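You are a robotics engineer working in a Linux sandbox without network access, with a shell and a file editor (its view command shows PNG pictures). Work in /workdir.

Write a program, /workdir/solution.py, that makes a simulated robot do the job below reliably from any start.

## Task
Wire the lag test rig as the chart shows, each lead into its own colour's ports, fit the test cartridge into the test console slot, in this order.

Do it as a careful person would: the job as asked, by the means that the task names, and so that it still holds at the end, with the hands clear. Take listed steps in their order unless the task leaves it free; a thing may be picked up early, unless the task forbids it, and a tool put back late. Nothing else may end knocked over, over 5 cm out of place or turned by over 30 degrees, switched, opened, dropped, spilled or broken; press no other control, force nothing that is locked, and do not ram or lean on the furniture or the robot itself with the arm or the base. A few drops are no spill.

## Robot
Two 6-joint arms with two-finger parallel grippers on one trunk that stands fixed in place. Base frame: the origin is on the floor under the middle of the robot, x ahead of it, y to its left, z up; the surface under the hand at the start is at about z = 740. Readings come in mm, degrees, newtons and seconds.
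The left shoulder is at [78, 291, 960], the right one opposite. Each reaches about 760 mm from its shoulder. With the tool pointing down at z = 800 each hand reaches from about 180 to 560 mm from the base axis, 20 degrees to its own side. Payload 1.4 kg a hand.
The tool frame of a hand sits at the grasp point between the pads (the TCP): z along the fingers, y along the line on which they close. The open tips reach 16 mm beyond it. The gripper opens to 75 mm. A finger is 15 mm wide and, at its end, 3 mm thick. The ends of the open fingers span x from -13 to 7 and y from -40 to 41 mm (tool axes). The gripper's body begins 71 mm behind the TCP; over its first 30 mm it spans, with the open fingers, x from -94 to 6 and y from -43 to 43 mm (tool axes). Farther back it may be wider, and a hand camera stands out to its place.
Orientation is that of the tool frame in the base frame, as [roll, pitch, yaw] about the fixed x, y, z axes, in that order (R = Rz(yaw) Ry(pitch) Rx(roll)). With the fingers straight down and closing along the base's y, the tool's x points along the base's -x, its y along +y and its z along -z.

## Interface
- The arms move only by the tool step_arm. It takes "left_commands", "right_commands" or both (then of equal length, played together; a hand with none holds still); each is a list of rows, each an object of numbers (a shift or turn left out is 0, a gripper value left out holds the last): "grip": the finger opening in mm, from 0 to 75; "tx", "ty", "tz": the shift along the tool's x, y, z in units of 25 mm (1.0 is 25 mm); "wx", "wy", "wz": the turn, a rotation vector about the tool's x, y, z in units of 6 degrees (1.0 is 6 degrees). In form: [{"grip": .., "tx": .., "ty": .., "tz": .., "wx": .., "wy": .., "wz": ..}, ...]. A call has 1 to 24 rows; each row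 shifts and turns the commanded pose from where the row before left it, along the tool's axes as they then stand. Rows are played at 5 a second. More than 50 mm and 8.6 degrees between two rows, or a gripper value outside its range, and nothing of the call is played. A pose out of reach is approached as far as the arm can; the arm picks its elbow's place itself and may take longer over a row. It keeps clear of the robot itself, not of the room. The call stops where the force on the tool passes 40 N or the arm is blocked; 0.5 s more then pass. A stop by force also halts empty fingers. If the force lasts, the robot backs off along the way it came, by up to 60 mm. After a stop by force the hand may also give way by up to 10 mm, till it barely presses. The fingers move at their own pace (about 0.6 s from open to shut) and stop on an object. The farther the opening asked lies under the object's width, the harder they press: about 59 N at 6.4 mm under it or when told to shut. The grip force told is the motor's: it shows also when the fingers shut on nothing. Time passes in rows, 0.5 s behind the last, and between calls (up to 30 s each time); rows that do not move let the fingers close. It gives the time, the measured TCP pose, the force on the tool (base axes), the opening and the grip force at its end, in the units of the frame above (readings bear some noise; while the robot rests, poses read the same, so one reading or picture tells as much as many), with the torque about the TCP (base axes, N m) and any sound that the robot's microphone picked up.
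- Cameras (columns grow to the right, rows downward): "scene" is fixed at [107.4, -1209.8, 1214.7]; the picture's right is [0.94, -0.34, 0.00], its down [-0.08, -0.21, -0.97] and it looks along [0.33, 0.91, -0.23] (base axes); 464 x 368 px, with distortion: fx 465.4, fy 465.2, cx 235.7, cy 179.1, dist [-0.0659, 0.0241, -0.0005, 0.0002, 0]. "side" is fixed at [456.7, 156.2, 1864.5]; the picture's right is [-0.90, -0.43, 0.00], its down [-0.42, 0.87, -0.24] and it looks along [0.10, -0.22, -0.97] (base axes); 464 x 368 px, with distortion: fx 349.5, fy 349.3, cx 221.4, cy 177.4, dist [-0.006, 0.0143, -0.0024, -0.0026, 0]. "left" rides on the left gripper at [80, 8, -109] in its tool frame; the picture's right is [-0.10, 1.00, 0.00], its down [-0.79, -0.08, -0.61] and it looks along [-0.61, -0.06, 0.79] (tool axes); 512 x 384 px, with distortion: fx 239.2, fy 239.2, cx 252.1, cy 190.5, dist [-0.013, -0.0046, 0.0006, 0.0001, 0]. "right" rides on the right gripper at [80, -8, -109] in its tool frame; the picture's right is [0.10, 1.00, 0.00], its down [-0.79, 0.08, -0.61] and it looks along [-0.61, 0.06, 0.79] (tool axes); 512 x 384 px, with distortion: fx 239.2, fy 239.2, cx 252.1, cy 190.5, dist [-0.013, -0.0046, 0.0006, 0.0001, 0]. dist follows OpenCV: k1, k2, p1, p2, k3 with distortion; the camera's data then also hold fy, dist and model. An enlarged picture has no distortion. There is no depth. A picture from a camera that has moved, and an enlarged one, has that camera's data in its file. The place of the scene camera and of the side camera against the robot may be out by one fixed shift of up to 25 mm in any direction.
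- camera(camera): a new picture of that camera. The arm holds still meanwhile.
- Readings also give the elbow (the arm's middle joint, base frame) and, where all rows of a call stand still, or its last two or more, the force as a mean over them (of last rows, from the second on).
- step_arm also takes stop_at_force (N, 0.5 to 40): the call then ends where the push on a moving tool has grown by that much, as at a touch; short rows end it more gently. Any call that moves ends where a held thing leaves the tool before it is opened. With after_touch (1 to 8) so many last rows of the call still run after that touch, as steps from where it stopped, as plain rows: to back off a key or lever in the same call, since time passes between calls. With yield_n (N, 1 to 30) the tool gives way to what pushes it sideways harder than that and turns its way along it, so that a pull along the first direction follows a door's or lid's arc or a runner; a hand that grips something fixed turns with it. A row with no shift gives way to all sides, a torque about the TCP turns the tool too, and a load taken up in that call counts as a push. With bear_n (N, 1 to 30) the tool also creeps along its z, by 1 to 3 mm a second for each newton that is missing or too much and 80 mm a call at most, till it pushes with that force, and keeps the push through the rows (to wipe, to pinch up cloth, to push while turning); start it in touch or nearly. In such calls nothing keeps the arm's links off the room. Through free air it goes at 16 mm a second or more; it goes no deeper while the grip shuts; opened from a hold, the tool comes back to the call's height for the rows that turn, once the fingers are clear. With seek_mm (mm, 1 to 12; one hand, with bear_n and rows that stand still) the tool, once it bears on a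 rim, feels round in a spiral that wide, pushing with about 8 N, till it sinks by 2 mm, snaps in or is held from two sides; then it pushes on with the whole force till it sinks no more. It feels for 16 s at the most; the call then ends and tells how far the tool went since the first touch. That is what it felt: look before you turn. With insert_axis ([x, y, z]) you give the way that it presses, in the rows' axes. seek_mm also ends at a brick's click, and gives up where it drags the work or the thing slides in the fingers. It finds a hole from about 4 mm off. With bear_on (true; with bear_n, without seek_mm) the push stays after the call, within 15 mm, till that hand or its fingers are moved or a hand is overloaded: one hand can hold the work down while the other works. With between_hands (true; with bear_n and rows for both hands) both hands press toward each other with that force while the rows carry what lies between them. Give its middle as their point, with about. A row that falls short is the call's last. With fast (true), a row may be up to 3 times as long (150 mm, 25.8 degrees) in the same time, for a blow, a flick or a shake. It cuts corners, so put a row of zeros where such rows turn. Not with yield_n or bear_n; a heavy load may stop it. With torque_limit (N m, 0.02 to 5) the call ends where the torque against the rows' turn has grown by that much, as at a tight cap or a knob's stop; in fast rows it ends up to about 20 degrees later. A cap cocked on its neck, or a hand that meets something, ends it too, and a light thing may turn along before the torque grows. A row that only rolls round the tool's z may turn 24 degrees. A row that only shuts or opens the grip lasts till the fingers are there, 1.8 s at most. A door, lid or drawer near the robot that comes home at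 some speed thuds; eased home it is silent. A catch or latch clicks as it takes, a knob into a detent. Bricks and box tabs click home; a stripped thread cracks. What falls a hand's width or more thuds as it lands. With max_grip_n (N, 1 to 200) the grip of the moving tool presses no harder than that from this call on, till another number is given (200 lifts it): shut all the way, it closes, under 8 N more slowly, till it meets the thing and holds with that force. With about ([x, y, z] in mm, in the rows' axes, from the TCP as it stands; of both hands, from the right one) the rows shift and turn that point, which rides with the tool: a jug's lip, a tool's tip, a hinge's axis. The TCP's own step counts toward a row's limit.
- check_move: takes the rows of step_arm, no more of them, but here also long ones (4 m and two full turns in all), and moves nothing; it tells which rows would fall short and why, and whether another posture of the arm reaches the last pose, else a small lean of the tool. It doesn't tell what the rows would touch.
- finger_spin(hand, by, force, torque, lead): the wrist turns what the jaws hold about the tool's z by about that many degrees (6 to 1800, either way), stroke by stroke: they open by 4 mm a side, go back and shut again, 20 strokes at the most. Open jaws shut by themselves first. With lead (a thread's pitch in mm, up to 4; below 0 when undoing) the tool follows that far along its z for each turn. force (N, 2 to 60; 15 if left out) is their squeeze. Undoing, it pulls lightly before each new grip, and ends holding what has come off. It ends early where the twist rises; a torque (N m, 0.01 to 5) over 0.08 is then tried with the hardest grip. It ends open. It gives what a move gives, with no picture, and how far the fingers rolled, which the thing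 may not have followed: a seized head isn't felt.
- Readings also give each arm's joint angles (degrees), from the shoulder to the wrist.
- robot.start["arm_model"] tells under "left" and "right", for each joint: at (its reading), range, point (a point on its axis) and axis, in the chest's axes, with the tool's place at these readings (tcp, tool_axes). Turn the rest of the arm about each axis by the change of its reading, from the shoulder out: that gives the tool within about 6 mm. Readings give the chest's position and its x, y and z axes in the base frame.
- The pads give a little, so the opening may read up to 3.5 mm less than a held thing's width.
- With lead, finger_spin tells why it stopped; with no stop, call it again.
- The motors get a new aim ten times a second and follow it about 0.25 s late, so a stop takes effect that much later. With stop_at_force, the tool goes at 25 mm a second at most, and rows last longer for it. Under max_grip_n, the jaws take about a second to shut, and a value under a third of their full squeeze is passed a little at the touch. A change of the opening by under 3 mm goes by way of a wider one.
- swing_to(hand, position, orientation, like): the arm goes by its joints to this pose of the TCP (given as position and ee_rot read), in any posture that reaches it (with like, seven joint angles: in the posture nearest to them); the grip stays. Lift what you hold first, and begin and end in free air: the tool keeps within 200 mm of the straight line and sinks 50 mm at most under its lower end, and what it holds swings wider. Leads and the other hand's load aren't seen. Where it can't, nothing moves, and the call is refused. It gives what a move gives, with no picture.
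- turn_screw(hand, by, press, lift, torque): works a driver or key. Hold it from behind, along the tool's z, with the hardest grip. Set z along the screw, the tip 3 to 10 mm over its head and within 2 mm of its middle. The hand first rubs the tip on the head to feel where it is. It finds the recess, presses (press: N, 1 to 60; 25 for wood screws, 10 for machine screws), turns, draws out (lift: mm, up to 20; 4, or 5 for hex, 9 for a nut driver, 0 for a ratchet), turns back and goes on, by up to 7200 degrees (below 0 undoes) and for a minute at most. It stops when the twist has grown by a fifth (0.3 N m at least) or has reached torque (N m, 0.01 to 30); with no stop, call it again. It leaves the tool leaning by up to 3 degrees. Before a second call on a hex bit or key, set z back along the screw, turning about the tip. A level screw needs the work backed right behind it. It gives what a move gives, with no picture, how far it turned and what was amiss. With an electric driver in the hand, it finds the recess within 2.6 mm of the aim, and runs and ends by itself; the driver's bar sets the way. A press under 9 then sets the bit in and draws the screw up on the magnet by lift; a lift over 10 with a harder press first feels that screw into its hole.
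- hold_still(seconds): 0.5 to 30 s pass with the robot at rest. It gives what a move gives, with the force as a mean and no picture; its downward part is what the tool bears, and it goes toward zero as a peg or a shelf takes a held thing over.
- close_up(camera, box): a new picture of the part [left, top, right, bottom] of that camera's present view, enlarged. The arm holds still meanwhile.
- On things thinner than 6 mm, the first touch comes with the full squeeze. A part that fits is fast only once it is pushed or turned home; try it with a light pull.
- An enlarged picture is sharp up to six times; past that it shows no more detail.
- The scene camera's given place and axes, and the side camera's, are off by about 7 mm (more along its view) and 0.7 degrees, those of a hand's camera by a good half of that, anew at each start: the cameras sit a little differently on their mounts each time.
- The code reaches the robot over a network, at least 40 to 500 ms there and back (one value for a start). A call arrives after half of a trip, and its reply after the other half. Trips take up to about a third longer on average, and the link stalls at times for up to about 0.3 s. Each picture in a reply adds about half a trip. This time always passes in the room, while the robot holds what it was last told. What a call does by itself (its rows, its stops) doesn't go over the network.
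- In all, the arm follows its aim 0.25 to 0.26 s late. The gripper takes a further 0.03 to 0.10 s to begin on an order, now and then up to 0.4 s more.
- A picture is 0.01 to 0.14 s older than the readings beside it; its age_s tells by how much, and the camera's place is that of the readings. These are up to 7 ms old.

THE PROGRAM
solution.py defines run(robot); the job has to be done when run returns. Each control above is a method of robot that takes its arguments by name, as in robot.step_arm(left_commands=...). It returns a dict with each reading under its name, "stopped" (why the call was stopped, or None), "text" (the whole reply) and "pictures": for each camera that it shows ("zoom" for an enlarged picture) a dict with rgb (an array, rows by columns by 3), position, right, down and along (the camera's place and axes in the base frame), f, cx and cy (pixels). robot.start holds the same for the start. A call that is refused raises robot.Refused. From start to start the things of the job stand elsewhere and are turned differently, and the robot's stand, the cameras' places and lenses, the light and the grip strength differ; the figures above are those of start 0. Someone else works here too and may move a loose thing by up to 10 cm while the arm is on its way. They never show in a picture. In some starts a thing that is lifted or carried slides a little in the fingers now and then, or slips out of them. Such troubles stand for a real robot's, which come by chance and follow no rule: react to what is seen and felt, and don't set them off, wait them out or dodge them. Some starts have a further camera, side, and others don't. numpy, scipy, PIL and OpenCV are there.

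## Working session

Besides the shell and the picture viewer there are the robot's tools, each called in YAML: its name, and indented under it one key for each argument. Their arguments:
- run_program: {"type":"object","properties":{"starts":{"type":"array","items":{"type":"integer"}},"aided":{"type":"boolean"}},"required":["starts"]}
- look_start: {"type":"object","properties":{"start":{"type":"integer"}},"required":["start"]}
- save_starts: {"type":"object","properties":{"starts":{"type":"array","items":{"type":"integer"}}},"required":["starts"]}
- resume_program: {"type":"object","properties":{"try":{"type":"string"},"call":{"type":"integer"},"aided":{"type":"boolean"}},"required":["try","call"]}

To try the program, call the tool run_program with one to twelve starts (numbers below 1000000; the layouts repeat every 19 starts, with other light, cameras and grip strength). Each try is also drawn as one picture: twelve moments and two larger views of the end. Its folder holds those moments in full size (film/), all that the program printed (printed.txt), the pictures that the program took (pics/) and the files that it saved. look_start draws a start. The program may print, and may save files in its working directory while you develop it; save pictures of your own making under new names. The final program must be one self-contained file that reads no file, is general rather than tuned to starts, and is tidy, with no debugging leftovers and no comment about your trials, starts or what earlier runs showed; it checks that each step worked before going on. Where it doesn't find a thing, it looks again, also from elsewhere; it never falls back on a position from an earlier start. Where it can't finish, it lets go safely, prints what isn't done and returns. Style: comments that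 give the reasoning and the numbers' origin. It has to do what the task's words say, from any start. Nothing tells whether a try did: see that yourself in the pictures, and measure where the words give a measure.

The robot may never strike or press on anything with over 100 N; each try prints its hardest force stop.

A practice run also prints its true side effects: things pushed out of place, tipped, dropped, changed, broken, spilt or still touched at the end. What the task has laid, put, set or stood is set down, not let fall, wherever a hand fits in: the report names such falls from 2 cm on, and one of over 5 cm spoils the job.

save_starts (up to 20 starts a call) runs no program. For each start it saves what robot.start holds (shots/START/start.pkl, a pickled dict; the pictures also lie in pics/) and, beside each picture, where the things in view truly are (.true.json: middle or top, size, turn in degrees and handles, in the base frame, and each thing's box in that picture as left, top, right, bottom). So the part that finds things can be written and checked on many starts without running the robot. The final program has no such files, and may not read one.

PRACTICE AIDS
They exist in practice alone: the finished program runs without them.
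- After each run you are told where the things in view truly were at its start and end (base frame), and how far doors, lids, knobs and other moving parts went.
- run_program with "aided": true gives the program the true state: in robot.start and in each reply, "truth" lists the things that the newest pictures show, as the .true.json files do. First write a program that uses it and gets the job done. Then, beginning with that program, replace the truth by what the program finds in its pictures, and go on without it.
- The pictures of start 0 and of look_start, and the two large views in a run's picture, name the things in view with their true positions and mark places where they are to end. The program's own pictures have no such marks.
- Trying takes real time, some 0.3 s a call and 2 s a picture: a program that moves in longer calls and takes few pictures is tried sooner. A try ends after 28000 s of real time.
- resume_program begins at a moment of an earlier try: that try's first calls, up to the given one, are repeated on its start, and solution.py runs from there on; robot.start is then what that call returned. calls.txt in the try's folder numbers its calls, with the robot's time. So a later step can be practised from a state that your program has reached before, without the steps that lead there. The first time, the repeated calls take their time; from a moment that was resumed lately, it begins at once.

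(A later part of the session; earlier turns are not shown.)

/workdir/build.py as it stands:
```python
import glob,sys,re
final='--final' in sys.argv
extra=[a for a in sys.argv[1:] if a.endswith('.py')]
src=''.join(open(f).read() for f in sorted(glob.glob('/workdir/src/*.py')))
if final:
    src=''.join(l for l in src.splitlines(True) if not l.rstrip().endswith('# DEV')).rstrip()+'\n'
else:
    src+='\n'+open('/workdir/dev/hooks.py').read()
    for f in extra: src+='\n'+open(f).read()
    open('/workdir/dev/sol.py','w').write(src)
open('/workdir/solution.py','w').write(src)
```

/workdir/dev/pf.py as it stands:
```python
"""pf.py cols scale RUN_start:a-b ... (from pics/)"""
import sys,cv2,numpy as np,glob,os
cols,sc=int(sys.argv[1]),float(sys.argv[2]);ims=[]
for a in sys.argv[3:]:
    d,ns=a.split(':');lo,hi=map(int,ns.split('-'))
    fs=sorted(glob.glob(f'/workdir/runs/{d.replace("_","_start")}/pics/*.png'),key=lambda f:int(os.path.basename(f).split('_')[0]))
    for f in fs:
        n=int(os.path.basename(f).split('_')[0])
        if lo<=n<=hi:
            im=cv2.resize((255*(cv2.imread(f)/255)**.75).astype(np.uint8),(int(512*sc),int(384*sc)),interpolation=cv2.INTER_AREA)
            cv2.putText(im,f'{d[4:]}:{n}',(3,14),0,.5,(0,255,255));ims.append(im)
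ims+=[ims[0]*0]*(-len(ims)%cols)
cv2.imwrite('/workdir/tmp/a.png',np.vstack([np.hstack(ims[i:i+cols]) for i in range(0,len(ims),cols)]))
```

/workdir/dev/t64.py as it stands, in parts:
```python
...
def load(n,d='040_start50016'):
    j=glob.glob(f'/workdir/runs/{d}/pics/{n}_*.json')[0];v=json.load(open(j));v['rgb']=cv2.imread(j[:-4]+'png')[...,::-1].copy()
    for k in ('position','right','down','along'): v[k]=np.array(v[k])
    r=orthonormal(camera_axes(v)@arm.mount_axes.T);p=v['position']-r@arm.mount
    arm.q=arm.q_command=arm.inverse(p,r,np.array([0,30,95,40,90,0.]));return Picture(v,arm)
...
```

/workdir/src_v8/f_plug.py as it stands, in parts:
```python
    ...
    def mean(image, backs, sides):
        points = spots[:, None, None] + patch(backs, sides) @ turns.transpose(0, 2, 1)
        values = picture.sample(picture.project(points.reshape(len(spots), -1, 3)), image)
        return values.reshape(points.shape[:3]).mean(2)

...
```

View /workdir/tmp/a.png

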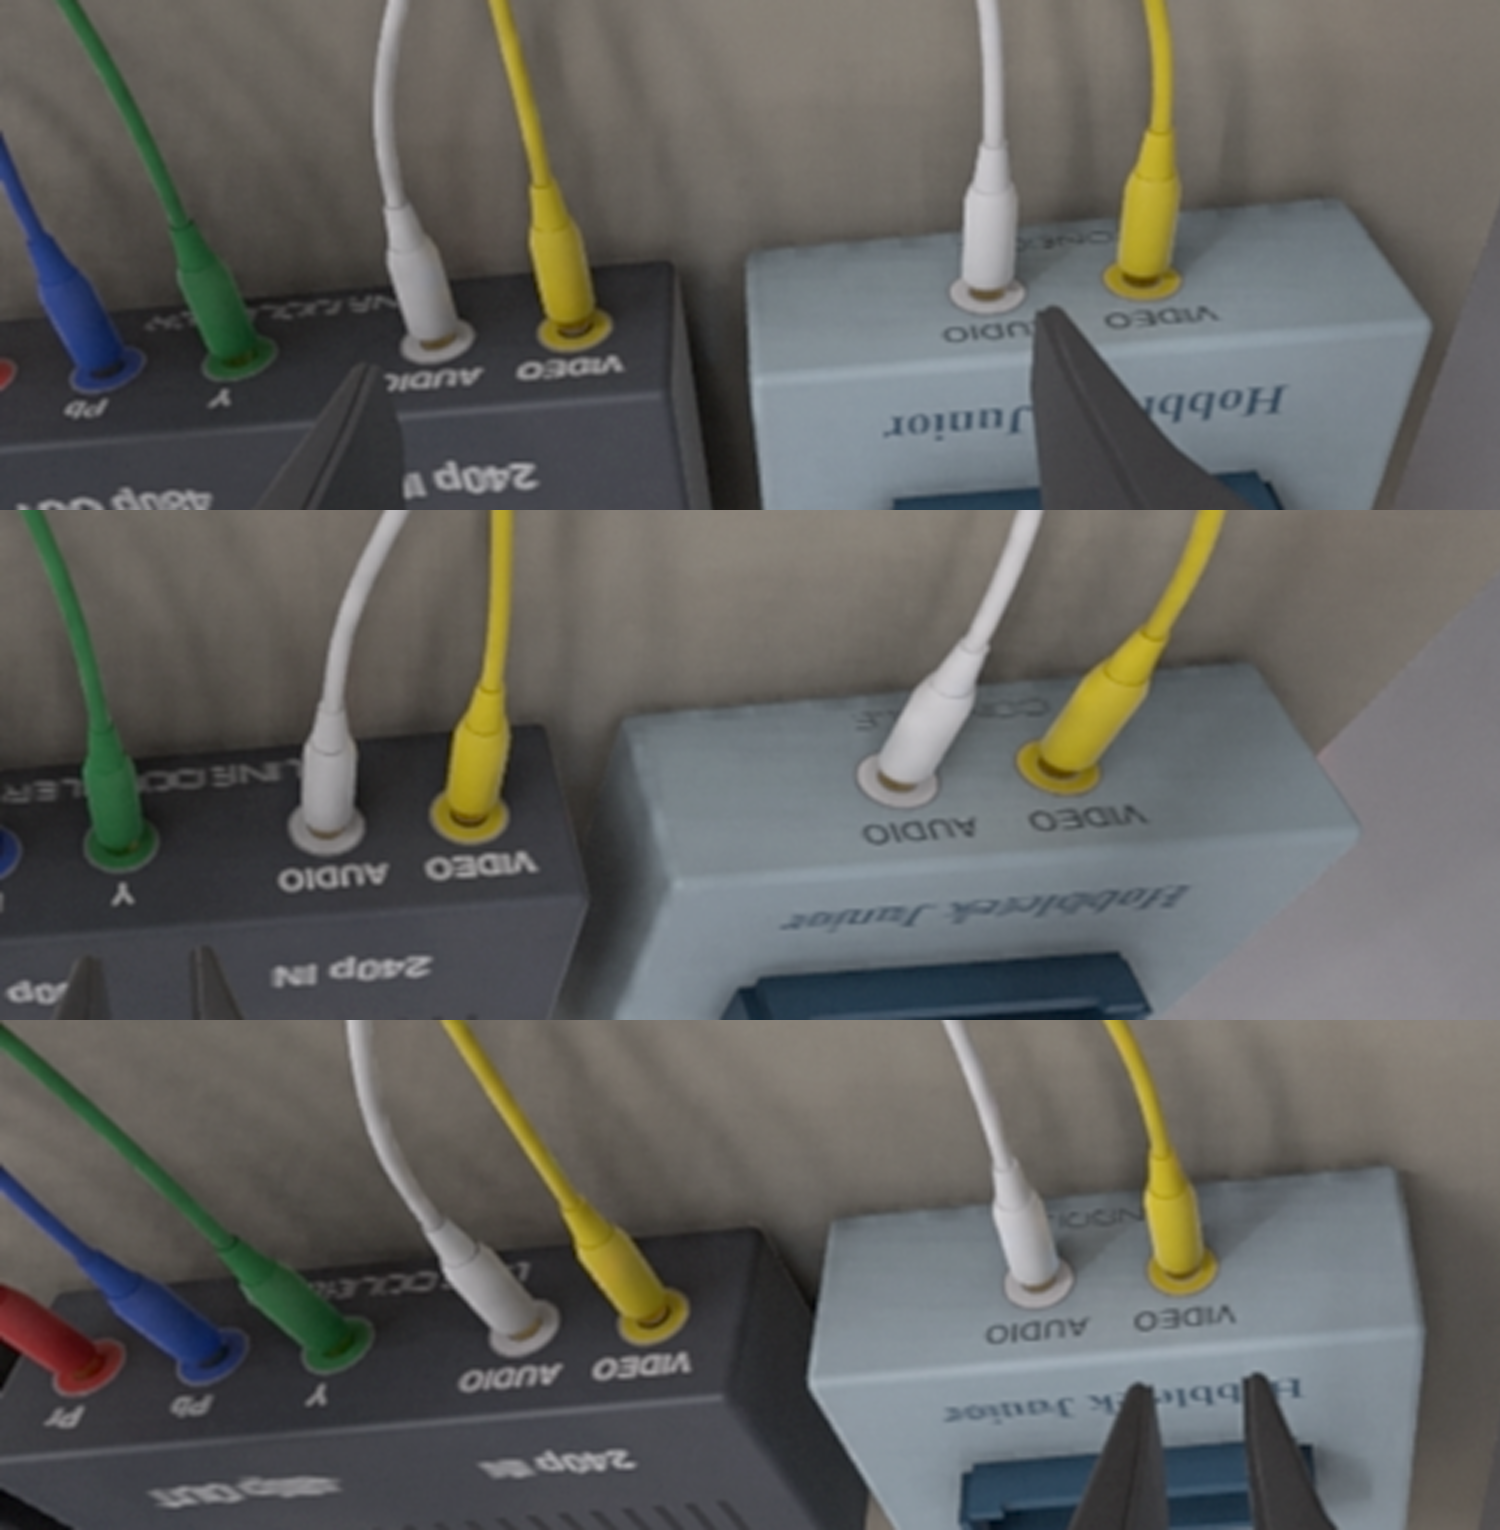

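```bash
cd /workdir; python3 - <<'E'
import cv2,glob,numpy as np,os,json
d='runs/047_start60012'
calls=[l.split() for l in open(d+'/calls.txt')]
pc=[int(c[0]) for c in calls if c[3] in('camera','close_up')]
fs=sorted(glob.glob(d+'/pics/*.png'),key=lambda f:int(os.path.basename(f).split('_')[0]))
fs=[f for f in fs if int(os.path.basename(f).split('_')[0])>0]
print(len(pc),len(fs))
for k,(c,f) in enumerate(zip(pc,fs)):
    j=json.load(open(f[:-3]+'json'))
    if j['f']>1100:
        h=cv2.cvtColor(cv2.imread(f)[20:150,210:320],cv2.COLOR_BGR2HSV)
        y=((abs(h[...,0].astype(int)-25)<6)&(h[...,1]>150)).mean()
        if y>0.2: print(c,os.path.basename(f),j['position'],round(y,2),'next pic call',pc[k+1])
E
```

```text
150 150
80 099_zoom.png [363.2, 138.8, 842.3] 0.6 next pic call 85
85 105_zoom.png [399.2, 294.3, 845.5] 0.59 next pic call 97
110 134_zoom.png [380.8, 136.1, 841.8] 0.6 next pic call 113
113 138_zoom.png [393.6, 159.6, 847.7] 0.6 next pic call 126
```

```bash
cd /workdir; sed -n 112,128p runs/047_start60012/calls.txt | tr '\n' ';'; cat > dev/exp17.py <<'E'
def _run(robot):
    print({k:v for k,v in robot.start.items() if k.startswith('left') or k in('heard','stopped')})
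    robot.close_up(camera='left',box=[200,215,302,292])
E
python3 build.py dev/exp17.py; python3 - <<'E'
import cv2,glob,numpy as np,os
fs=sorted(glob.glob('runs/047_start60012/pics/*.png'),key=lambda f:int(os.path.basename(f).split('_')[0]))
print([os.path.basename(f) for f in fs if 138<=int(os.path.basename(f).split('_')[0])<165])
E
python3 dev/pf.py 2 1.6 047_60012:138-157
```

```text
112 176.1 s step_arm;113 176.3 s close_up;114 177.8 s step_arm;115 178.9 s step_arm;116 179.9 s step_arm;117 181.4 s step_arm;118 183.6 s step_arm;119 185.5 s step_arm;120 187.3 s step_arm;121 189.3 s step_arm;122 190.4 s step_arm;123 192.2 s step_arm;124 195.4 s step_arm;125 199.1 s step_arm;126 199.2 s close_up;127 201.5 s step_arm;128 201.6 s close_up;['138_zoom.png', '153_zoom.png', '155_zoom.png', '157_zoom.png', '162_zoom.png']
```

resume_program:
  try: "047_start60012"
  call: 121

```text
start 60012: the program ran to its end; ended at 190 s after 1 calls; force stops 0; side effects: rig yellow lead b is still touched; picture: runs/048_start60012/film.png
truly, at the start (base frame, mm): yellow lead middle [392.0, 116.0, 743.0]; yellow plug middle [495.0, 166.0, 746.0], turned -76.0 degrees; yellow plug middle [507.0, 121.0, 746.0], turned -76.0 degrees; white lead middle [373.0, 225.0, 743.0]; white plug middle [484.0, 253.0, 746.0], turned -88.0 degrees; white plug middle [486.0, 207.0, 746.0], turned -88.0 degrees; green lead middle [332.0, -35.0, 743.0]; green plug middle [444.0, -9.0, 746.0], turned -88.0 degrees; green plug middle [445.0, -55.0, 746.0], turned -88.0 degrees; blue lead middle [274.0, 151.0, 743.0]; blue plug middle [386.0, 177.0, 746.0], turned -88.0 degrees; blue plug middle [387.0, 130.0, 746.0], turned -90.0 degrees; red lead middle [359.0, -168.0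, 743.0]; red plug middle [467.0, -129.0, 746.0], turned -82.0 degrees; red plug middle [474.0, -174.0, 746.0], turned -82.0 degrees; black lead middle [395.0, -426.0, 743.0]
truly, at the end (base frame, mm): yellow lead middle [440.0, 216.0, 757.0]; yellow plug middle [548.0, 288.0, 770.0], turned -90.0 degrees; yellow plug middle [546.0, 153.0, 769.0], turned -89.0 degrees; white lead middle [373.0, 226.0, 743.0]; white plug middle [484.0, 253.0, 746.0], turned -88.0 degrees; white plug middle [486.0, 207.0, 746.0], turned -89.0 degrees; green lead middle [332.0, -35.0, 743.0]; green plug middle [444.0, -9.0, 746.0], turned -88.0 degrees; green plug middle [445.0, -55.0, 746.0], turned -88.0 degrees; blue lead middle [305.0, 167.0, 745.0]; blue plug middle [402.0, 197.0, 746.0], turned -88.0 degrees; blue plug middle [423.0, 188.0, 747.0], turned -72.0 degrees; red lead middle [359.0, -168.0, 743.0]; red plug middle [467.0, -129.0, 746.0], turned -82.0 degrees; red plug middle [474.0, -174.0, 746.0], turned -82.0 degrees; black lead middle [395.0, -426.0, 743.0]
{'stopped': None, 'left_position': [535.1, 151.7, 783.8], 'left_ee_rot': [178.9, 32.0, 179.6], 'left_wrist_force': [-3.6, 0.4, 2.5], 'left_wrist_torque': [-0.08, -0.11, -0.05], 'left_finger_gap': 9.9, 'left_grip_force': 54.9, 'left_joint angles': [19.6, 43.7, 0.0, 93.4, 12.6, 101.1, 16.5], 'left_elbow': [251.1, 232.1, 1151.0], "left joints allow a turn about the tool's z of": [140.0, -100.0]}
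```

View /workdir/tmp/a.png

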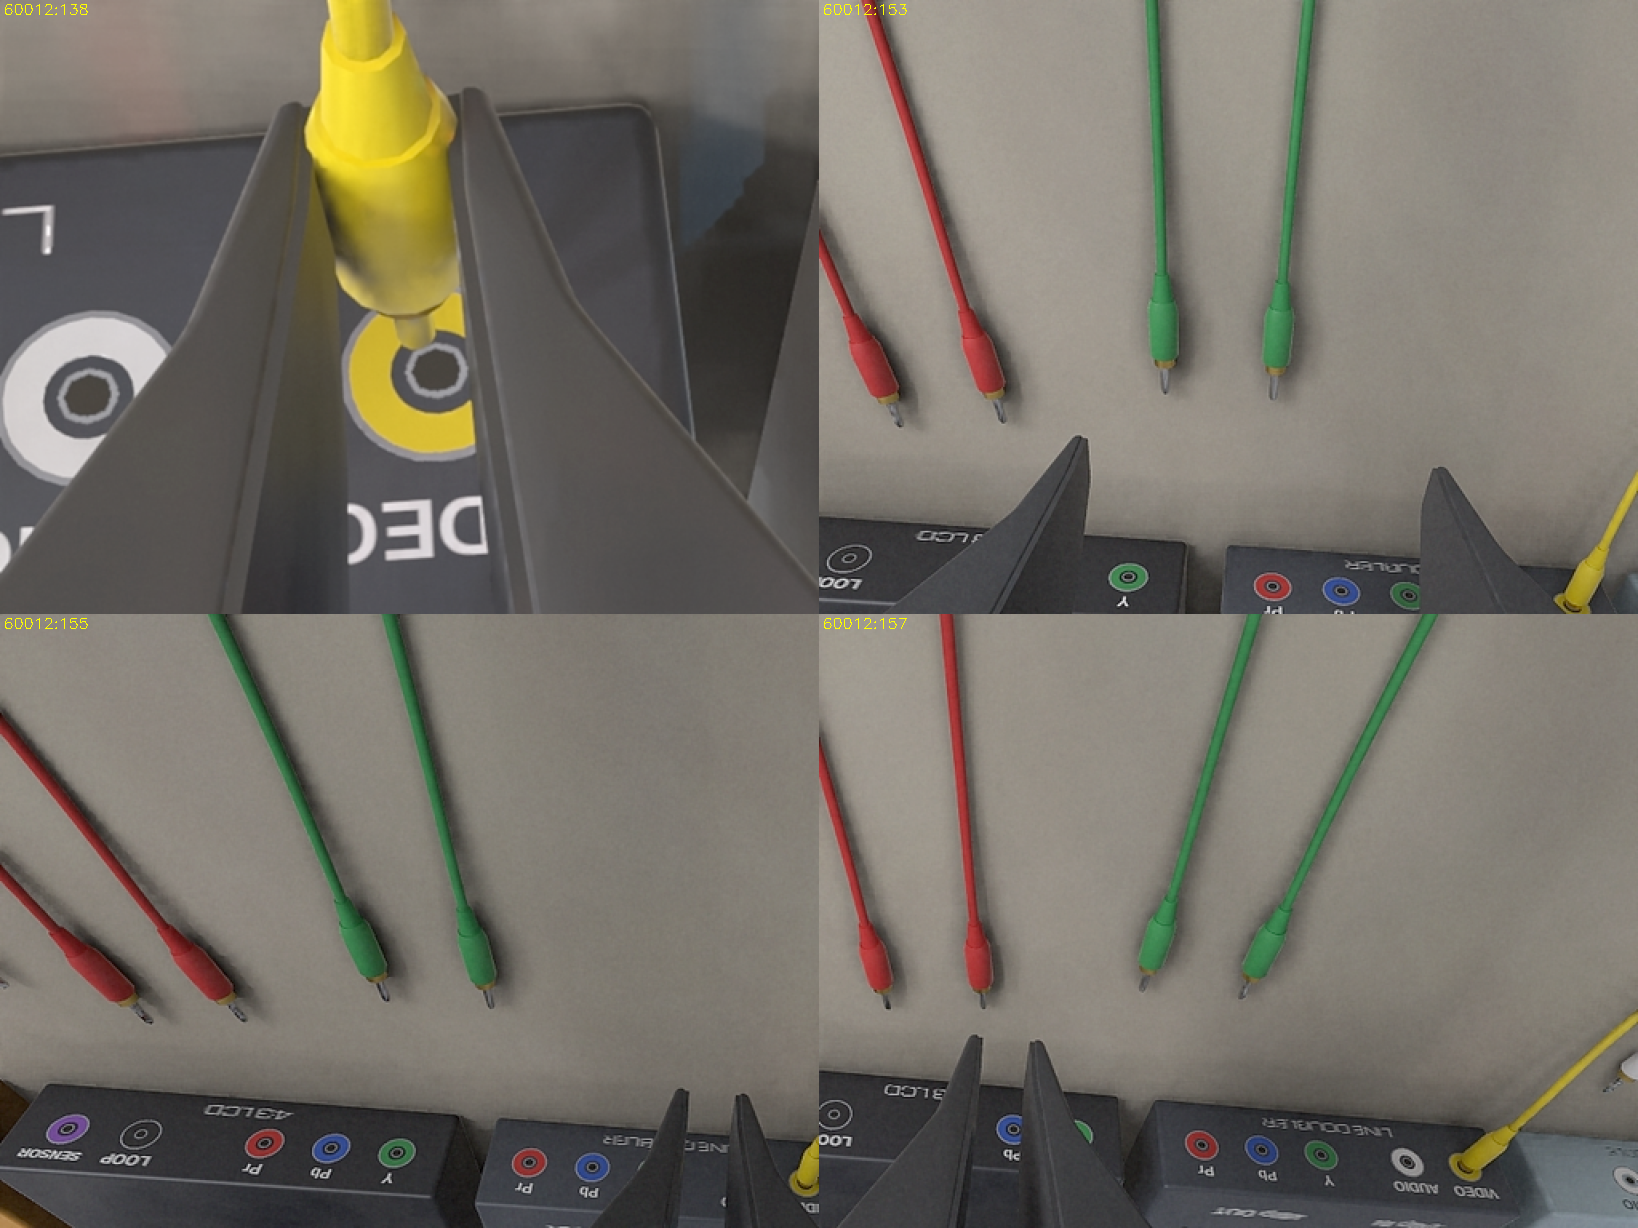

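```bash
cd /workdir && cp final_v3.py solution.py && cmp final_v3.py solution.py && wc -l solution.py && ls && ls src && grep -n "def push_home" -A90 src/p_wire.py
```

```text
2237 solution.py
build.py
dev
ed.py
fails.sh
final_v1.py
final_v2.py
final_v3.py
mont.py
pics
pushes.py
runs
seg.sh
shots
sm.sh
solution.py
src
src_v1
src_v2
src_v3
src_v4
src_v5
src_v6
src_v7
src_v8
start0
tmp
touches.py
a_head.py
b_arm.py
c_picture.py
d_rig.py
e_edges.py
f_plug.py
g_cartridge.py
h_scene.py
m_job.py
n_grasp.py
p_wire.py
r_fit.py
z_run.py
286:    def push_home(self, arm, index, tip):
287-        """Press harder and harder, shaking the joints out of their friction, till the port snaps."""
288-        arm.heard = ""
289-        for force in (8, 11, 13, 15, 17, 19, 21, 23):
290-            command = arm.pressing(tip, force * self.rig.axes[:, 0], 3, 1)
291-            excess = max(1, norm(arm.forward(command)[0] - arm.forward(arm.q)[0]) / MOST_LEAD)
292-            command = arm.q + (command - arm.q) / excess
293-            arm.ease_to(command, [command + NOD, command - np.roll(NOD, 1), command])
294-            log("push", force, (arm.where(tip) - self.rig.port(index)) @ self.rig.axes, arm.heard)  # DEV
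295-            if "snap" in arm.heard or self.depth(arm, index, tip) < 2.5 or excess > 1.15:
296-                break
297-        depth = PIN_LENGTH if "snap" in arm.heard else min(self.depth(arm, index, tip), HOME - 1)
298-        if depth > 5:
299-            self.place.plugged[index] = depth
300-            arm.ease_to(arm.at_rest)
301-            self.place.let_go(arm)
302-
303-    def pull_out(self, arm, index, tip):
304-        """Pull harder and harder, in small steps, since the soft wrist springs back as the pin comes free."""
305-        for force in np.arange(4, 14, 1.5):
306-            command = arm.pressing(tip, force * self.rig.axes @ [-1, 0, 0.1], 3, 1)
307-            arm.ease_to(command, [command + NOD, command - np.roll(NOD, 1), command])
308-            log("pull", force, (arm.where(tip) - self.rig.port(index)) @ self.rig.axes)  # DEV
309-            if self.depth(arm, index, tip) < 2:
310-                del self.place.plugged[index]
311-                arm.ease_to(arm.at_rest)
312-                return arm.shift(-20 * X, -30 * X + 12 * Z, step=8)
313-        raise Failed("the plug neither goes home nor comes out")
314-
315-    def plug_in(self, arm, index, hold):
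316-        self.carry(arm, *self.place.home_pose(index, hold, -18))
317-        allowance = np.zeros(3)                 # a miss tends to repeat itself, so the next aim allows for it
318-        for _ in range(5):
319-            hold = self.touch(arm, index, hold, allowance)
320-            for slides in range(3):
321-                # The hole's chamfer takes the pin from 2 mm off; a sideways wiggle widens that.
322-                tip = in_hand(hold)[0]
323-                command = arm.pressing(tip, 4.5 * self.rig.axes[:, 0])
324-                arm.ease_to(command, [command + side * WIGGLE + nod * NOD for side in (1, -1) for nod in (0, 1)]
325-                            + [command])
326-                log("feel", (arm.where(tip) - self.rig.port(index)) @ self.rig.axes)  # DEV
327-                if self.depth(arm, index, tip) > 1:
328-                    self.push_home(arm, index, tip)
329-                if index in self.place.plugged:
330-                    return
331-                arm.ease_to(arm.at_rest + LIGHT_TOUCH)
332-                hold, _, miss = self.aim(arm, index, hold)
333-                log("MISS", _ @ self.rig.axes, miss @ self.rig.axes)  # DEV
334-                if not slides and norm(miss) < 8:
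335-                    allowance = np.clip(allowance - 0.7 * miss, -5, 5)
336-                if norm(miss) > 3:              # outside the raised rim, over which it won't slide
337-                    break
338-                # Slide the pin along the front, by elbow and wrist, till it drops into the hole.
339-                step = np.zeros(6)
340-                step[2:5] = np.linalg.lstsq(arm.jacobian(arm.q, in_hand(hold)[0])[:3, 2:5], -miss, rcond=0.05)[0]
341-                step *= abs(step) > [9, 9, 0.2, 0, 0.1, 9]
342-                command = arm.at_rest + LIGHT_TOUCH + np.sign(step) * [0, 0, 1.1, 0, 1.4, 0]
343-                arm.play([command + step / 2, command + step], rest=1)
344-            arm.ease_to(arm.at_rest - LIGHT_TOUCH)
345-            arm.move(self.place.home_pose(index, hold, -20), step=10)
346-        raise Failed("the pin does not find its hole")
347-
348-    def next_plug(self, colour):
349-        """Take one loose plug of that lead and plug it in, or lay it where that can be done."""
350-        end, index, grasp = self.choose(colour)
351-        log("PORT", index)  # DEV
352-        arm, hold = grasp.arm, np.array([grasp.back - HOLD_AT, 0, 0, 0, 0])
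353-        self.pick(end, index, grasp)
354-        self.lift(end, grasp, self.rig.port(index) - 40 * X)
355-        picture = self.pin_picture(arm, hold)
356-        hold = self.measure_hold(picture, hold) if grasp.direct else None
357-        if hold is not None and self.snagged(picture, colour, hold):
358-            raise Failed("another lead has come up with the plug")
359-        if (hold is None or not self.place.serves(arm, index, hold)
360-                or self.place.room(*self.place.home_pose(index, hold), 12) < 0.5):
361-            return self.lay_anew(end, index, grasp)
362-        self.plug_in(arm, index, hold)
363-        self.loose[colour] = [other for other in self.loose[colour] if other is not end.plug]
364-        if self.place.plugged[index] < HOME:
365-            self.check([index])
366-
367-    def check(self, indices):
368-        """See which of these ports hold their plug, and push home any plug that sticks halfway."""
369-        scene = self.place.look_around(np.mean([self.rig.port(index) for index in indices], 0) - 45 * X)
370-        for index in indices:
371-            depth = scene.depth_in(index)
372-            log("CHECK", index, depth)  # DEV
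373-            # The pictures give the depth to a millimetre; in doubt it counts whether the port snapped.
374-            limit = HOME - 1 if self.place.plugged.pop(index, 0) > HOME else HOME + 1
375-            if depth is not None:
376-                self.place.plugged[index] = PIN_LENGTH if depth > limit else min(depth, HOME - 1)
```

```bash
cd /workdir && cmp final_v3.py solution.py && echo same && ls runs | tail -5 && ls runs/047* | head -30
```

```text
same
047_start60013
047_start60014
047_start60016
047_start60020
048_start60012
runs/047_start60002:
calls.txt
film
film.png
pics
printed.txt
solution.py

runs/047_start60003:
calls.txt
film
film.png
pics
printed.txt
solution.py

runs/047_start60004:
calls.txt
film
film.png
pics
printed.txt
solution.py

runs/047_start60005:
calls.txt
film
film.png
pics
printed.txt
```

```bash
cd /workdir && ls dev && cat build.py && cat dev/last.py && cat dev/exp17.py 2>/dev/null
```

```text
__pycache__
blk.py
ends.py
exp1.py
exp10.py
exp11.py
exp12.py
exp13.py
exp14.py
exp15.py
exp16.py
exp17.py
exp2.py
exp3.py
exp4.py
exp5.py
exp6.py
exp7.py
exp8.py
exp9.py
final.py
fitkin.py
gaps.py
hooks.py
jam.py
kin.py
lag.py
lag2.py
last.py
lead.py
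lib0.py
lim.py
lint.py
mk80.py
mont.py
pf.py
pk.py
recal.py
replay.py
sfm.py
show.py
sol.py
state.py
t1.py
t10.py
t11.py
t12.py
t13.py
t14.py
t15.py
t16.py
t17.py
t18.py
t19.py
t2.py
t20.py
t21.py
t22.py
t23.py
t24.py
t25.py
t26.py
t27.py
t28.py
t29.py
t3.py
t30.py
t31.py
t32.py
t33.py
t4.py
t40.py
t41.py
t42.py
t43.py
t44.py
t45.py
t46.py
t47.py
t48.py
t49.py
t5.py
t50.py
t51.py
t52.py
t53.py
t54.py
t55.py
t56.py
t57.py
t58.py
t59.py
t6.py
t60.py
t61.py
t62.py
t63.py
t64.py
t7.py
t8.py
t9.py
t_start.py
test_cal.py
tune_cart.py
tune_cart2.py
tune_finger.py
tune_plug.py
tune_plug2.py
util.py
import glob,sys,re
final='--final' in sys.argv
extra=[a for a in sys.argv[1:] if a.endswith('.py')]
src=''.join(open(f).read() for f in sorted(glob.glob('/workdir/src/*.py')))
if final:
    src=''.join(l for l in src.splitlines(True) if not l.rstrip().endswith('# DEV')).rstrip()+'\n'
else:
    src+='\n'+open('/workdir/dev/hooks.py').read()
    for f in extra: src+='\n'+open(f).read()
    open('/workdir/dev/sol.py','w').write(src)
open('/workdir/solution.py','w').write(src)
"""last.py RUN k [scale]: the k-th picture from the end of each try"""
import sys,cv2,numpy as np,glob,os
ims=[];sc=float(sys.argv[3]) if len(sys.argv)>3 else 0.75
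for d in sorted(glob.glob(f'/workdir/runs/{sys.argv[1]}_start*')):
    fs=sorted(glob.glob(d+'/pics/*.png'),key=lambda f:int(os.path.basename(f).split('_')[0]))
    for k in sys.argv[2].split(','):
        f=fs[-int(k)]
        im=cv2.resize((255*(cv2.imread(f)/255)**.75).astype(np.uint8),(int(512*sc),int(384*sc)),interpolation=cv2.INTER_AREA)
        cv2.putText(im,d.split('start')[1]+':'+os.path.basename(f).split('_')[0],(3,14),0,.5,(0,255,255));ims.append(im)
cols=4
ims+=[ims[0]*0]*(-len(ims)%cols)
cv2.imwrite('/workdir/tmp/a.png',np.vstack([np.hstack(ims[i:i+cols]) for i in range(0,len(ims),cols)]))
def _run(robot):
    print({k:v for k,v in robot.start.items() if k.startswith('left') or k in('heard','stopped')})
    robot.close_up(camera='left',box=[200,215,302,292])
```

```bash
cd /workdir && cmp final_v3.py solution.py && echo same && sed -n 108,128p runs/047_start60012/calls.txt | cut -c1-260; cat runs/047_start60012/printed.txt | tail -20
```

```text
same
108 170.8 s step_arm
109 173.0 s step_arm
110 173.2 s close_up
111 174.5 s step_arm
112 176.1 s step_arm
113 176.3 s close_up
114 177.8 s step_arm
115 178.9 s step_arm
116 179.9 s step_arm
117 181.4 s step_arm
118 183.6 s step_arm
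119 185.5 s step_arm
120 187.3 s step_arm
121 189.3 s step_arm
122 190.4 s step_arm
123 192.2 s step_arm
124 195.4 s step_arm
125 199.1 s step_arm
126 199.2 s close_up
127 201.5 s step_arm
128 201.6 s close_up
All leads are wired and the cartridge is fitted.
```

```bash
cd /workdir && cat > solution.py <<'EOF'
def run(robot):
    print({k: v for k, v in robot.start.items() if k.startswith('left') or k in ('heard', 'stopped')})
EOF
echo ok
```

```text
ok
```

resume_program:
  try: "047_start60012"
  call: 120

```text
start 60012: the program ran to its end; ended at 187 s after 0 calls; force stops 0; side effects: rig yellow lead b is still touched; picture: runs/049_start60012/film.png
truly, at the start (base frame, mm): yellow lead middle [392.0, 116.0, 743.0]; yellow plug middle [495.0, 166.0, 746.0], turned -76.0 degrees; yellow plug middle [507.0, 121.0, 746.0], turned -76.0 degrees; white lead middle [373.0, 225.0, 743.0]; white plug middle [484.0, 253.0, 746.0], turned -88.0 degrees; white plug middle [486.0, 207.0, 746.0], turned -88.0 degrees; green lead middle [332.0, -35.0, 743.0]; green plug middle [444.0, -9.0, 746.0], turned -88.0 degrees; green plug middle [445.0, -55.0, 746.0], turned -88.0 degrees; blue lead middle [274.0, 151.0, 743.0]; blue plug middle [386.0, 177.0, 746.0], turned -88.0 degrees; blue plug middle [387.0, 130.0, 746.0], turned -90.0 degrees; red lead middle [359.0, -168.0, 743.0]; red plug middle [467.0, -129.0, 746.0], turned -82.0 degrees; red plug middle [474.0, -174.0, 746.0], turned -82.0 degrees; black lead middle [395.0, -426.0, 743.0]
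truly, at the end (base frame, mm): yellow lead middle [440.0, 216.0, 757.0]; yellow plug middle [548.0, 288.0, 770.0], turned -90.0 degrees; yellow plug middle [546.0, 153.0, 769.0], turned -89.0 degrees; white lead middle [373.0, 226.0, 743.0]; white plug middle [484.0, 253.0, 746.0], turned -88.0 degrees; white plug middle [486.0, 207.0, 746.0], turned -89.0 degrees; green lead middle [332.0, -35.0, 743.0]; green plug middle [444.0, -9.0, 746.0], turned -88.0 degrees; green plug middle [445.0, -55.0, 746.0], turned -88.0 degrees; blue lead middle [305.0, 167.0, 745.0]; blue plug middle [402.0, 197.0, 746.0], turned -88.0 degrees; blue plug middle [423.0, 188.0, 747.0], turned -72.0 degrees; red lead middle [359.0, -168.0, 743.0]; red plug middle [467.0, -129.0, 746.0], turned -82.0 degrees; red plug middle [474.0, -174.0, 746.0], turned -82.0 degrees; black lead middle [395.0, -426.0, 743.0]
{'stopped': None, 'left_position': [538.0, 153.0, 785.2], 'left_ee_rot': [178.9, 32.7, 179.8], 'left_wrist_force': [-14.6, 1.1, 2.7], 'left_wrist_torque': [0.01, 0.3, -0.07], 'left_finger_gap': 9.9, 'left_grip_force': 54.9, 'left_joint angles': [19.5, 43.7, 0.0, 93.4, 12.1, 101.4, 16.5], 'left_elbow': [251.1, 233.1, 1151.0], "left joints allow a turn about the tool's z of": [130.0, -100.0], 'heard': 'snap'}
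```

```bash
cd /workdir && cp final_v3.py solution.py
```

```text
(no output)
```

```bash
cd /workdir && cat > solution.py <<'EOF'
import numpy as np
from scipy.spatial.transform import Rotation as Ro
def run(robot):
    R = Ro.from_euler('xyz', robot.start['left_ee_rot'], degrees=True).as_matrix()
    d = R.T @ np.array([1.5, 0, 0.3]) / 25
    row = dict(tx=d[0], ty=d[1], tz=d[2])
    r = robot.step_arm(left_commands=[row, row, row, {'wy': 0.15}, {'wy': -0.3}, {'wy': 0.15}, {}, {}])
    print({k: v for k, v in r.items() if k.startswith('left') or k in ('heard', 'stopped')})
EOF
echo ok
```

```text
ok
```

resume_program:
  try: "047_start60012"
  call: 120

```text
start 60012: the program ran to its end; ended at 190 s after 1 calls; force stops 0; side effects: rig yellow lead b is still touched; picture: runs/050_start60012/film.png
truly, at the start (base frame, mm): yellow lead middle [392.0, 116.0, 743.0]; yellow plug middle [495.0, 166.0, 746.0], turned -76.0 degrees; yellow plug middle [507.0, 121.0, 746.0], turned -76.0 degrees; white lead middle [373.0, 225.0, 743.0]; white plug middle [484.0, 253.0, 746.0], turned -88.0 degrees; white plug middle [486.0, 207.0, 746.0], turned -88.0 degrees; green lead middle [332.0, -35.0, 743.0]; green plug middle [444.0, -9.0, 746.0], turned -88.0 degrees; green plug middle [445.0, -55.0, 746.0], turned -88.0 degrees; blue lead middle [274.0, 151.0, 743.0]; blue plug middle [386.0, 177.0, 746.0], turned -88.0 degrees; blue plug middle [387.0, 130.0, 746.0], turned -90.0 degrees; red lead middle [359.0, -168.0, 743.0]; red plug middle [467.0, -129.0, 746.0], turned -82.0 degrees; red plug middle [474.0, -174.0, 746.0], turned -82.0 degrees; black lead middle [395.0, -426.0, 743.0]
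truly, at the end (base frame, mm): yellow lead middle [441.0, 216.0, 757.0]; yellow plug middle [548.0, 288.0, 770.0], turned -90.0 degrees; yellow plug middle [548.0, 153.0, 769.0], turned -89.0 degrees; white lead middle [373.0, 226.0, 743.0]; white plug middle [484.0, 253.0, 746.0], turned -88.0 degrees; white plug middle [486.0, 207.0, 746.0], turned -89.0 degrees; green lead middle [332.0, -35.0, 743.0]; green plug middle [444.0, -9.0, 746.0], turned -88.0 degrees; green plug middle [445.0, -55.0, 746.0], turned -88.0 degrees; blue lead middle [307.0, 167.0, 745.0]; blue plug middle [425.0, 188.0, 747.0], turned -71.0 degrees; red lead middle [359.0, -168.0, 743.0]; red plug middle [467.0, -129.0, 746.0], turned -82.0 degrees; red plug middle [474.0, -174.0, 746.0], turned -82.0 degrees; black lead middle [395.0, -426.0, 743.0]; black plug middle [489.0, -364.0, 746.0], turned -63.0 degrees
{'stopped': None, 'left_position': [540.1, 153.4, 785.5], 'left_ee_rot': [178.6, 32.0, 179.7], 'left_wrist_force': [-20.7, 3.1, 2.9], 'left_mean force': [-20.04, 2.52, 2.54], 'left_wrist_torque': [0.02, -0.03, 0.04], 'left_finger_gap': 9.9, 'left_grip_force': 55.0, 'left_joint angles': [19.4, 44.4, 0.0, 91.7, 13.7, 101.3, 16.4], 'left_elbow': [252.9, 231.9, 1149.0], "left joints allow a turn about the tool's z of": [130.0, -100.0]}
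```

```bash
cd /workdir && cp final_v3.py solution.py && grep -n "def pressing" -A28 src/b_arm.py && grep -n "def ease_to" -A22 src/b_arm.py && grep -n "MOST_LEAD\|^NOD\|^HOME\|^PIN_LENGTH" src/*.py
```

```text
217:    def pressing(self, point, force, ahead=0.0, eagerness=0.7):
218-        """The command under which a tool point presses with that force and is about to follow it.
219-
220-        The wrist is eight times softer than the arm, so a command straight ahead would press askew.
221-        """
222-        levers = self.jacobian(self.q, point)
223-        rates = np.linalg.solve(levers.T @ levers + 0.01 * np.eye(6), levers[:3].T @ unit(force))
224-        friction = np.where(rates > 0, self.lag[1], self.lag[0]) * ramp(abs(rates), 0, 0.02)
225-        load = np.degrees(levers[:3].T @ force) / 1000 / STIFFNESS
226-        return self.at_rest + ahead * rates + eagerness * friction * [1, 1, 1, 0, 0, 0] + load
227-
228-    def ease_to(self, command, then=(), rest=1):
229-        """Change the command by at most 2.5 degrees a row, so that the force changes gently."""
230-        count = int(abs(command - self.q_command).max() / 2.5) + 2
231-        self.play(list(np.linspace(self.q_command, command, count)[1:]) + list(then), rest=rest)
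232-
233-    def follow(self, path, grip=None, rest=2):
234-        """Move the joints along path, leading each by its friction in the way that it goes."""
235-        commands, before = [], self.q
236-        lead = np.clip(self.q_command - self.at_rest, *self.lag)
237-        for q in path:
238-            step = q - before
239-            wanted = np.where(step > 0, self.lag[1], self.lag[0])
240-            lead = np.where(abs(step) > 0.02, wanted, 0.8 * lead)
241-            commands.append(q + self.bias + lead + DAMPING * step / ROW_TIME)
242-            before = q
243-        start = self.q
244-        self.play(commands + [path[-1] + self.bias + lead], grip, rest - 1)
245-        # What is left of the lead beyond friction is borne by a load.
228:    def ease_to(self, command, then=(), rest=1):
229-        """Change the command by at most 2.5 degrees a row, so that the force changes gently."""
230-        count = int(abs(command - self.q_command).max() / 2.5) + 2
231-        self.play(list(np.linspace(self.q_command, command, count)[1:]) + list(then), rest=rest)
232-
233-    def follow(self, path, grip=None, rest=2):
234-        """Move the joints along path, leading each by its friction in the way that it goes."""
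235-        commands, before = [], self.q
236-        lead = np.clip(self.q_command - self.at_rest, *self.lag)
237-        for q in path:
238-            step = q - before
239-            wanted = np.where(step > 0, self.lag[1], self.lag[0])
240-            lead = np.where(abs(step) > 0.02, wanted, 0.8 * lead)
241-            commands.append(q + self.bias + lead + DAMPING * step / ROW_TIME)
242-            before = q
243-        start = self.q
244-        self.play(commands + [path[-1] + self.bias + lead], grip, rest - 1)
245-        # What is left of the lead beyond friction is borne by a load.
246-        lead, slack = self.q_command - self.q, FRICTION + DAMPING * abs(step)
247-        self.bias = np.clip(np.clip(self.bias * [0.8, 0.8, 0.8, 0.3, 0.3, 0.3], lead - slack, lead + slack),
248-                            -MOST_BIAS, MOST_BIAS)
249-        # A joint that has just slid to rest in free air shows its present friction.
250-        slid = ((self.q - start) * np.sign(step) > 0.15) & (abs(step) > 0.02)
src/f_plug.py:4:PIN_LENGTH, PLUG_RADIUS, CABLE_RADIUS = 14.0, 5.8, 2.5
src/p_wire.py:4:MOST_LEAD = 136.0           # a command 150 mm from the hand stops the arm as blocked
src/p_wire.py:5:HOME = 11.5                 # a pin is 14 mm deep when home, and 9.5 at most before the port's catch
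src/p_wire.py:291:            excess = max(1, norm(arm.forward(command)[0] - arm.forward(arm.q)[0]) / MOST_LEAD)
```

```bash
cd /workdir && cmp final_v3.py solution.py && echo same; cat runs/03*/printed.txt | grep -a "push" | grep -a snap | awk '{for(i=1;i<=NF;i++) if($i=="push") print $(i+1)}' | sort -n | uniq -c; sed -n 1,12p src/p_wire.py; sed -n 367,440p src/p_wire.py; grep -n "def let_go" -A22 src/*.py
```

```text
same
# --------------------------------------------------------------------------------------- wiring
WIGGLE, NOD = np.array([0, 0, 0, 0, 2.5, 0]), np.array([0, 0.8, 0, 0, 0, 0])     # about friction's size
LIGHT_TOUCH = np.array([0, 0, 0, -2.2, 0, 0])   # the wrist's pitch alone then presses with 1 N
MOST_LEAD = 136.0           # a command 150 mm from the hand stops the arm as blocked
HOME = 11.5                 # a pin is 14 mm deep when home, and 9.5 at most before the port's catch


class Wiring:
    def __init__(self, place):
        self.place, self.rig = place, place.rig
        self.loose = {colour: [] for colour in COLOURS}     # where the loose plugs were last seen
        self.covers = collections.Counter()                 # (upper, lower): a loose lead on another
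    def check(self, indices):
        """See which of these ports hold their plug, and push home any plug that sticks halfway."""
        scene = self.place.look_around(np.mean([self.rig.port(index) for index in indices], 0) - 45 * X)
        for index in indices:
            depth = scene.depth_in(index)
            log("CHECK", index, depth)  # DEV
            # The pictures give the depth to a millimetre; in doubt it counts whether the port snapped.
            limit = HOME - 1 if self.place.plugged.pop(index, 0) > HOME else HOME + 1
            if depth is not None:
                self.place.plugged[index] = PIN_LENGTH if depth > limit else min(depth, HOME - 1)
        for index in indices:
            if self.place.plugged.get(index, HOME) < HOME:
                self.finish(scene, index)

    def finish(self, scene, index):
        """Grasp a plug that sticks halfway anew and push it home; every third time, pull it out instead."""
        self.stuck[index] += 1
        pull, inward = self.stuck[index] % 3 == 0, self.rig.axes[:, 0]
        tip = self.rig.port(index) + self.place.plugged[index] * inward
        end = LeadEnd(self.place, scene, PORTS[index][0], np.r_[tip - HOLD_AT * inward, self.rig.pose[3], 0])
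        # With the hand lying flatter the soft wrist has a shorter lever, and presses harder.
        grasp = end.best_grasp(index, (), (31, 34), [(PITCH, 0, 0.2)] + [(44, 0, 0), (36, 0, 0.1)] * (not pull))
        if grasp is None:
            raise Failed("neither hand gets at the plug in its port")
        self.pick(end, index, grasp)
        arm, (p, r) = grasp.arm, grasp.arm.pose()
        if pull:
            self.pull_out(arm, index, (tip - p) @ r)
            self.loose[end.colour].append(end.plug)
            self.lay_anew(end, index, grasp)
        else:
            self.push_home(arm, index, (tip - p) @ r)
        if arm.squeezing:
            raise Failed("the plug does not go farther in")

    def missing(self):
        return [index for index in range(len(PORTS)) if self.place.plugged.get(index, 0) < HOME]

    def wire(self, order):
        """One round: wire what is open, then look at all ports."""
        log("ORDER", order, [len(v) for v in self.loose.values()])  # DEV
        self.lost.clear()
        for colour in order:
            for _ in range(7):
                if self.open_ports(colour) and self.lost[colour] < 2:
                    ckpt(self, colour)  # DEV
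                    self.place.attempt(self.make_way, colour)
                    self.place.attempt(self.next_plug, colour)
        for group in (range(10, 14), range(7, 10), range(4, 7), range(4)):
            ckpt(self, None)  # DEV
            self.place.attempt(self.check, group)


src/m_job.py:59:    def let_go(self, arm):
src/m_job.py-60-        p, r = arm.pose()
src/m_job.py-61-        if self.rig.local(p)[0] < 15:
src/m_job.py-62-            arm.grip(min(arm.gap + 10, 75))
src/m_job.py-63-            arm.shift([-6, 0, 30], [-16, 0, 70], step=20, rest=1)
src/m_job.py-64-        else:                                   # over the slot the hand can rise only by leaning more
src/m_job.py-65-            arm.grip(50)
src/m_job.py-66-            arm.move((p + 45 * Z, rot(-6 * Y) @ r), (p + [-70, 0, 60], rot(-6 * Y) @ r), step=12)
src/m_job.py-67-
src/m_job.py-68-    def has_cartridge(self, arm):
src/m_job.py-69-        return arm.squeezing and THICKNESS - 3 < arm.gap < THICKNESS + 2
src/m_job.py-70-
src/m_job.py-71-    def draw_back(self):
src/m_job.py-72-        """Stop pressing, set down a plug unless it sticks in a port, and rise. The cartridge is kept."""
src/m_job.py-73-        arm = self.working
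src/m_job.py-74-        arm.ease_to(arm.at_rest)
src/m_job.py-75-        at = self.rig.local(arm.where(PADS))
src/m_job.py-76-        if self.has_cartridge(arm):
src/m_job.py-77-            arm.shift([-4, 0, np.clip(150 - at[2], 0, 20)], step=8)
src/m_job.py-78-        elif at[2] < 90 or at[0] > 15 or arm.squeezing:
src/m_job.py-79-            if arm.squeezing and arm.gap > 0.4 and at[0] < 4 - HOLD_AT:
src/m_job.py-80-                back = -max(0, at[0] + 80) * X
src/m_job.py-81-                arm.shift(back, back + (PLUG_RADIUS + 2 - at[2]) * Z, step=6)
```

```bash
cd /workdir && grep -n "def log" -A14 dev/hooks.py; ls runs/036_start* | head -20; cat runs/03*/log*.txt 2>/dev/null | grep -a "push" | grep -a snap | head -5;  cat runs/03*/log*.txt 2>/dev/null | grep -a "push" | grep -a snap | awk '{for(i=1;i<=NF;i++) if($i=="push") print $(i+1)}' | sort -n | uniq -c
```

```text
5:def log(*a,lvl=1):
6-    a=[round(float(x),2) if isinstance(x,(float,np.floating)) else x for x in a]
7-    if LOG['f']: print(f"[{LOG['n']}]",*a,file=LOG['f'],flush=True)
8-    elif lvl<=LOG['lvl']: print(f"[{LOG['n']}]",*a)
9-def dbg(name,*a):
10-    if LOG['dbg']: LOG['dbg'](name,*a)
11-class _Rec:
12-    def __init__(s,robot):
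13-        s.r=robot; s.start=robot.start; s.Refused=robot.Refused; s.f=open('log.pkl','wb'); s.last=robot.start
14-        _pickle.dump(('start',{},robot.start,None),s.f); LOG['f']=open('log.txt','w')
15-    def __getattr__(s,n):
16-        def f(**k):
17-            if LOG['n']>LOG.get('limit',2500): raise RuntimeError('call limit')
18-            r=getattr(s.r,n)(**k); s.last=r; LOG['n']+=1
19-            _pickle.dump((n,k,r,None),s.f); s.f.flush()
calls.txt
film
film.png
log.pkl
log.txt
pics
printed.txt
solution.py
[89] push 11 [13.51  2.2   1.38] snap
[116] push 11 [14.08  1.43  1.22] snap
[152] push 11 [13.03  0.57  1.37] snap
[249] push 11 [13.4   1.13  0.98] snap
[386] push 11 [14.71  1.68  1.12] snap
    421 11
     82 13
      1 15
```

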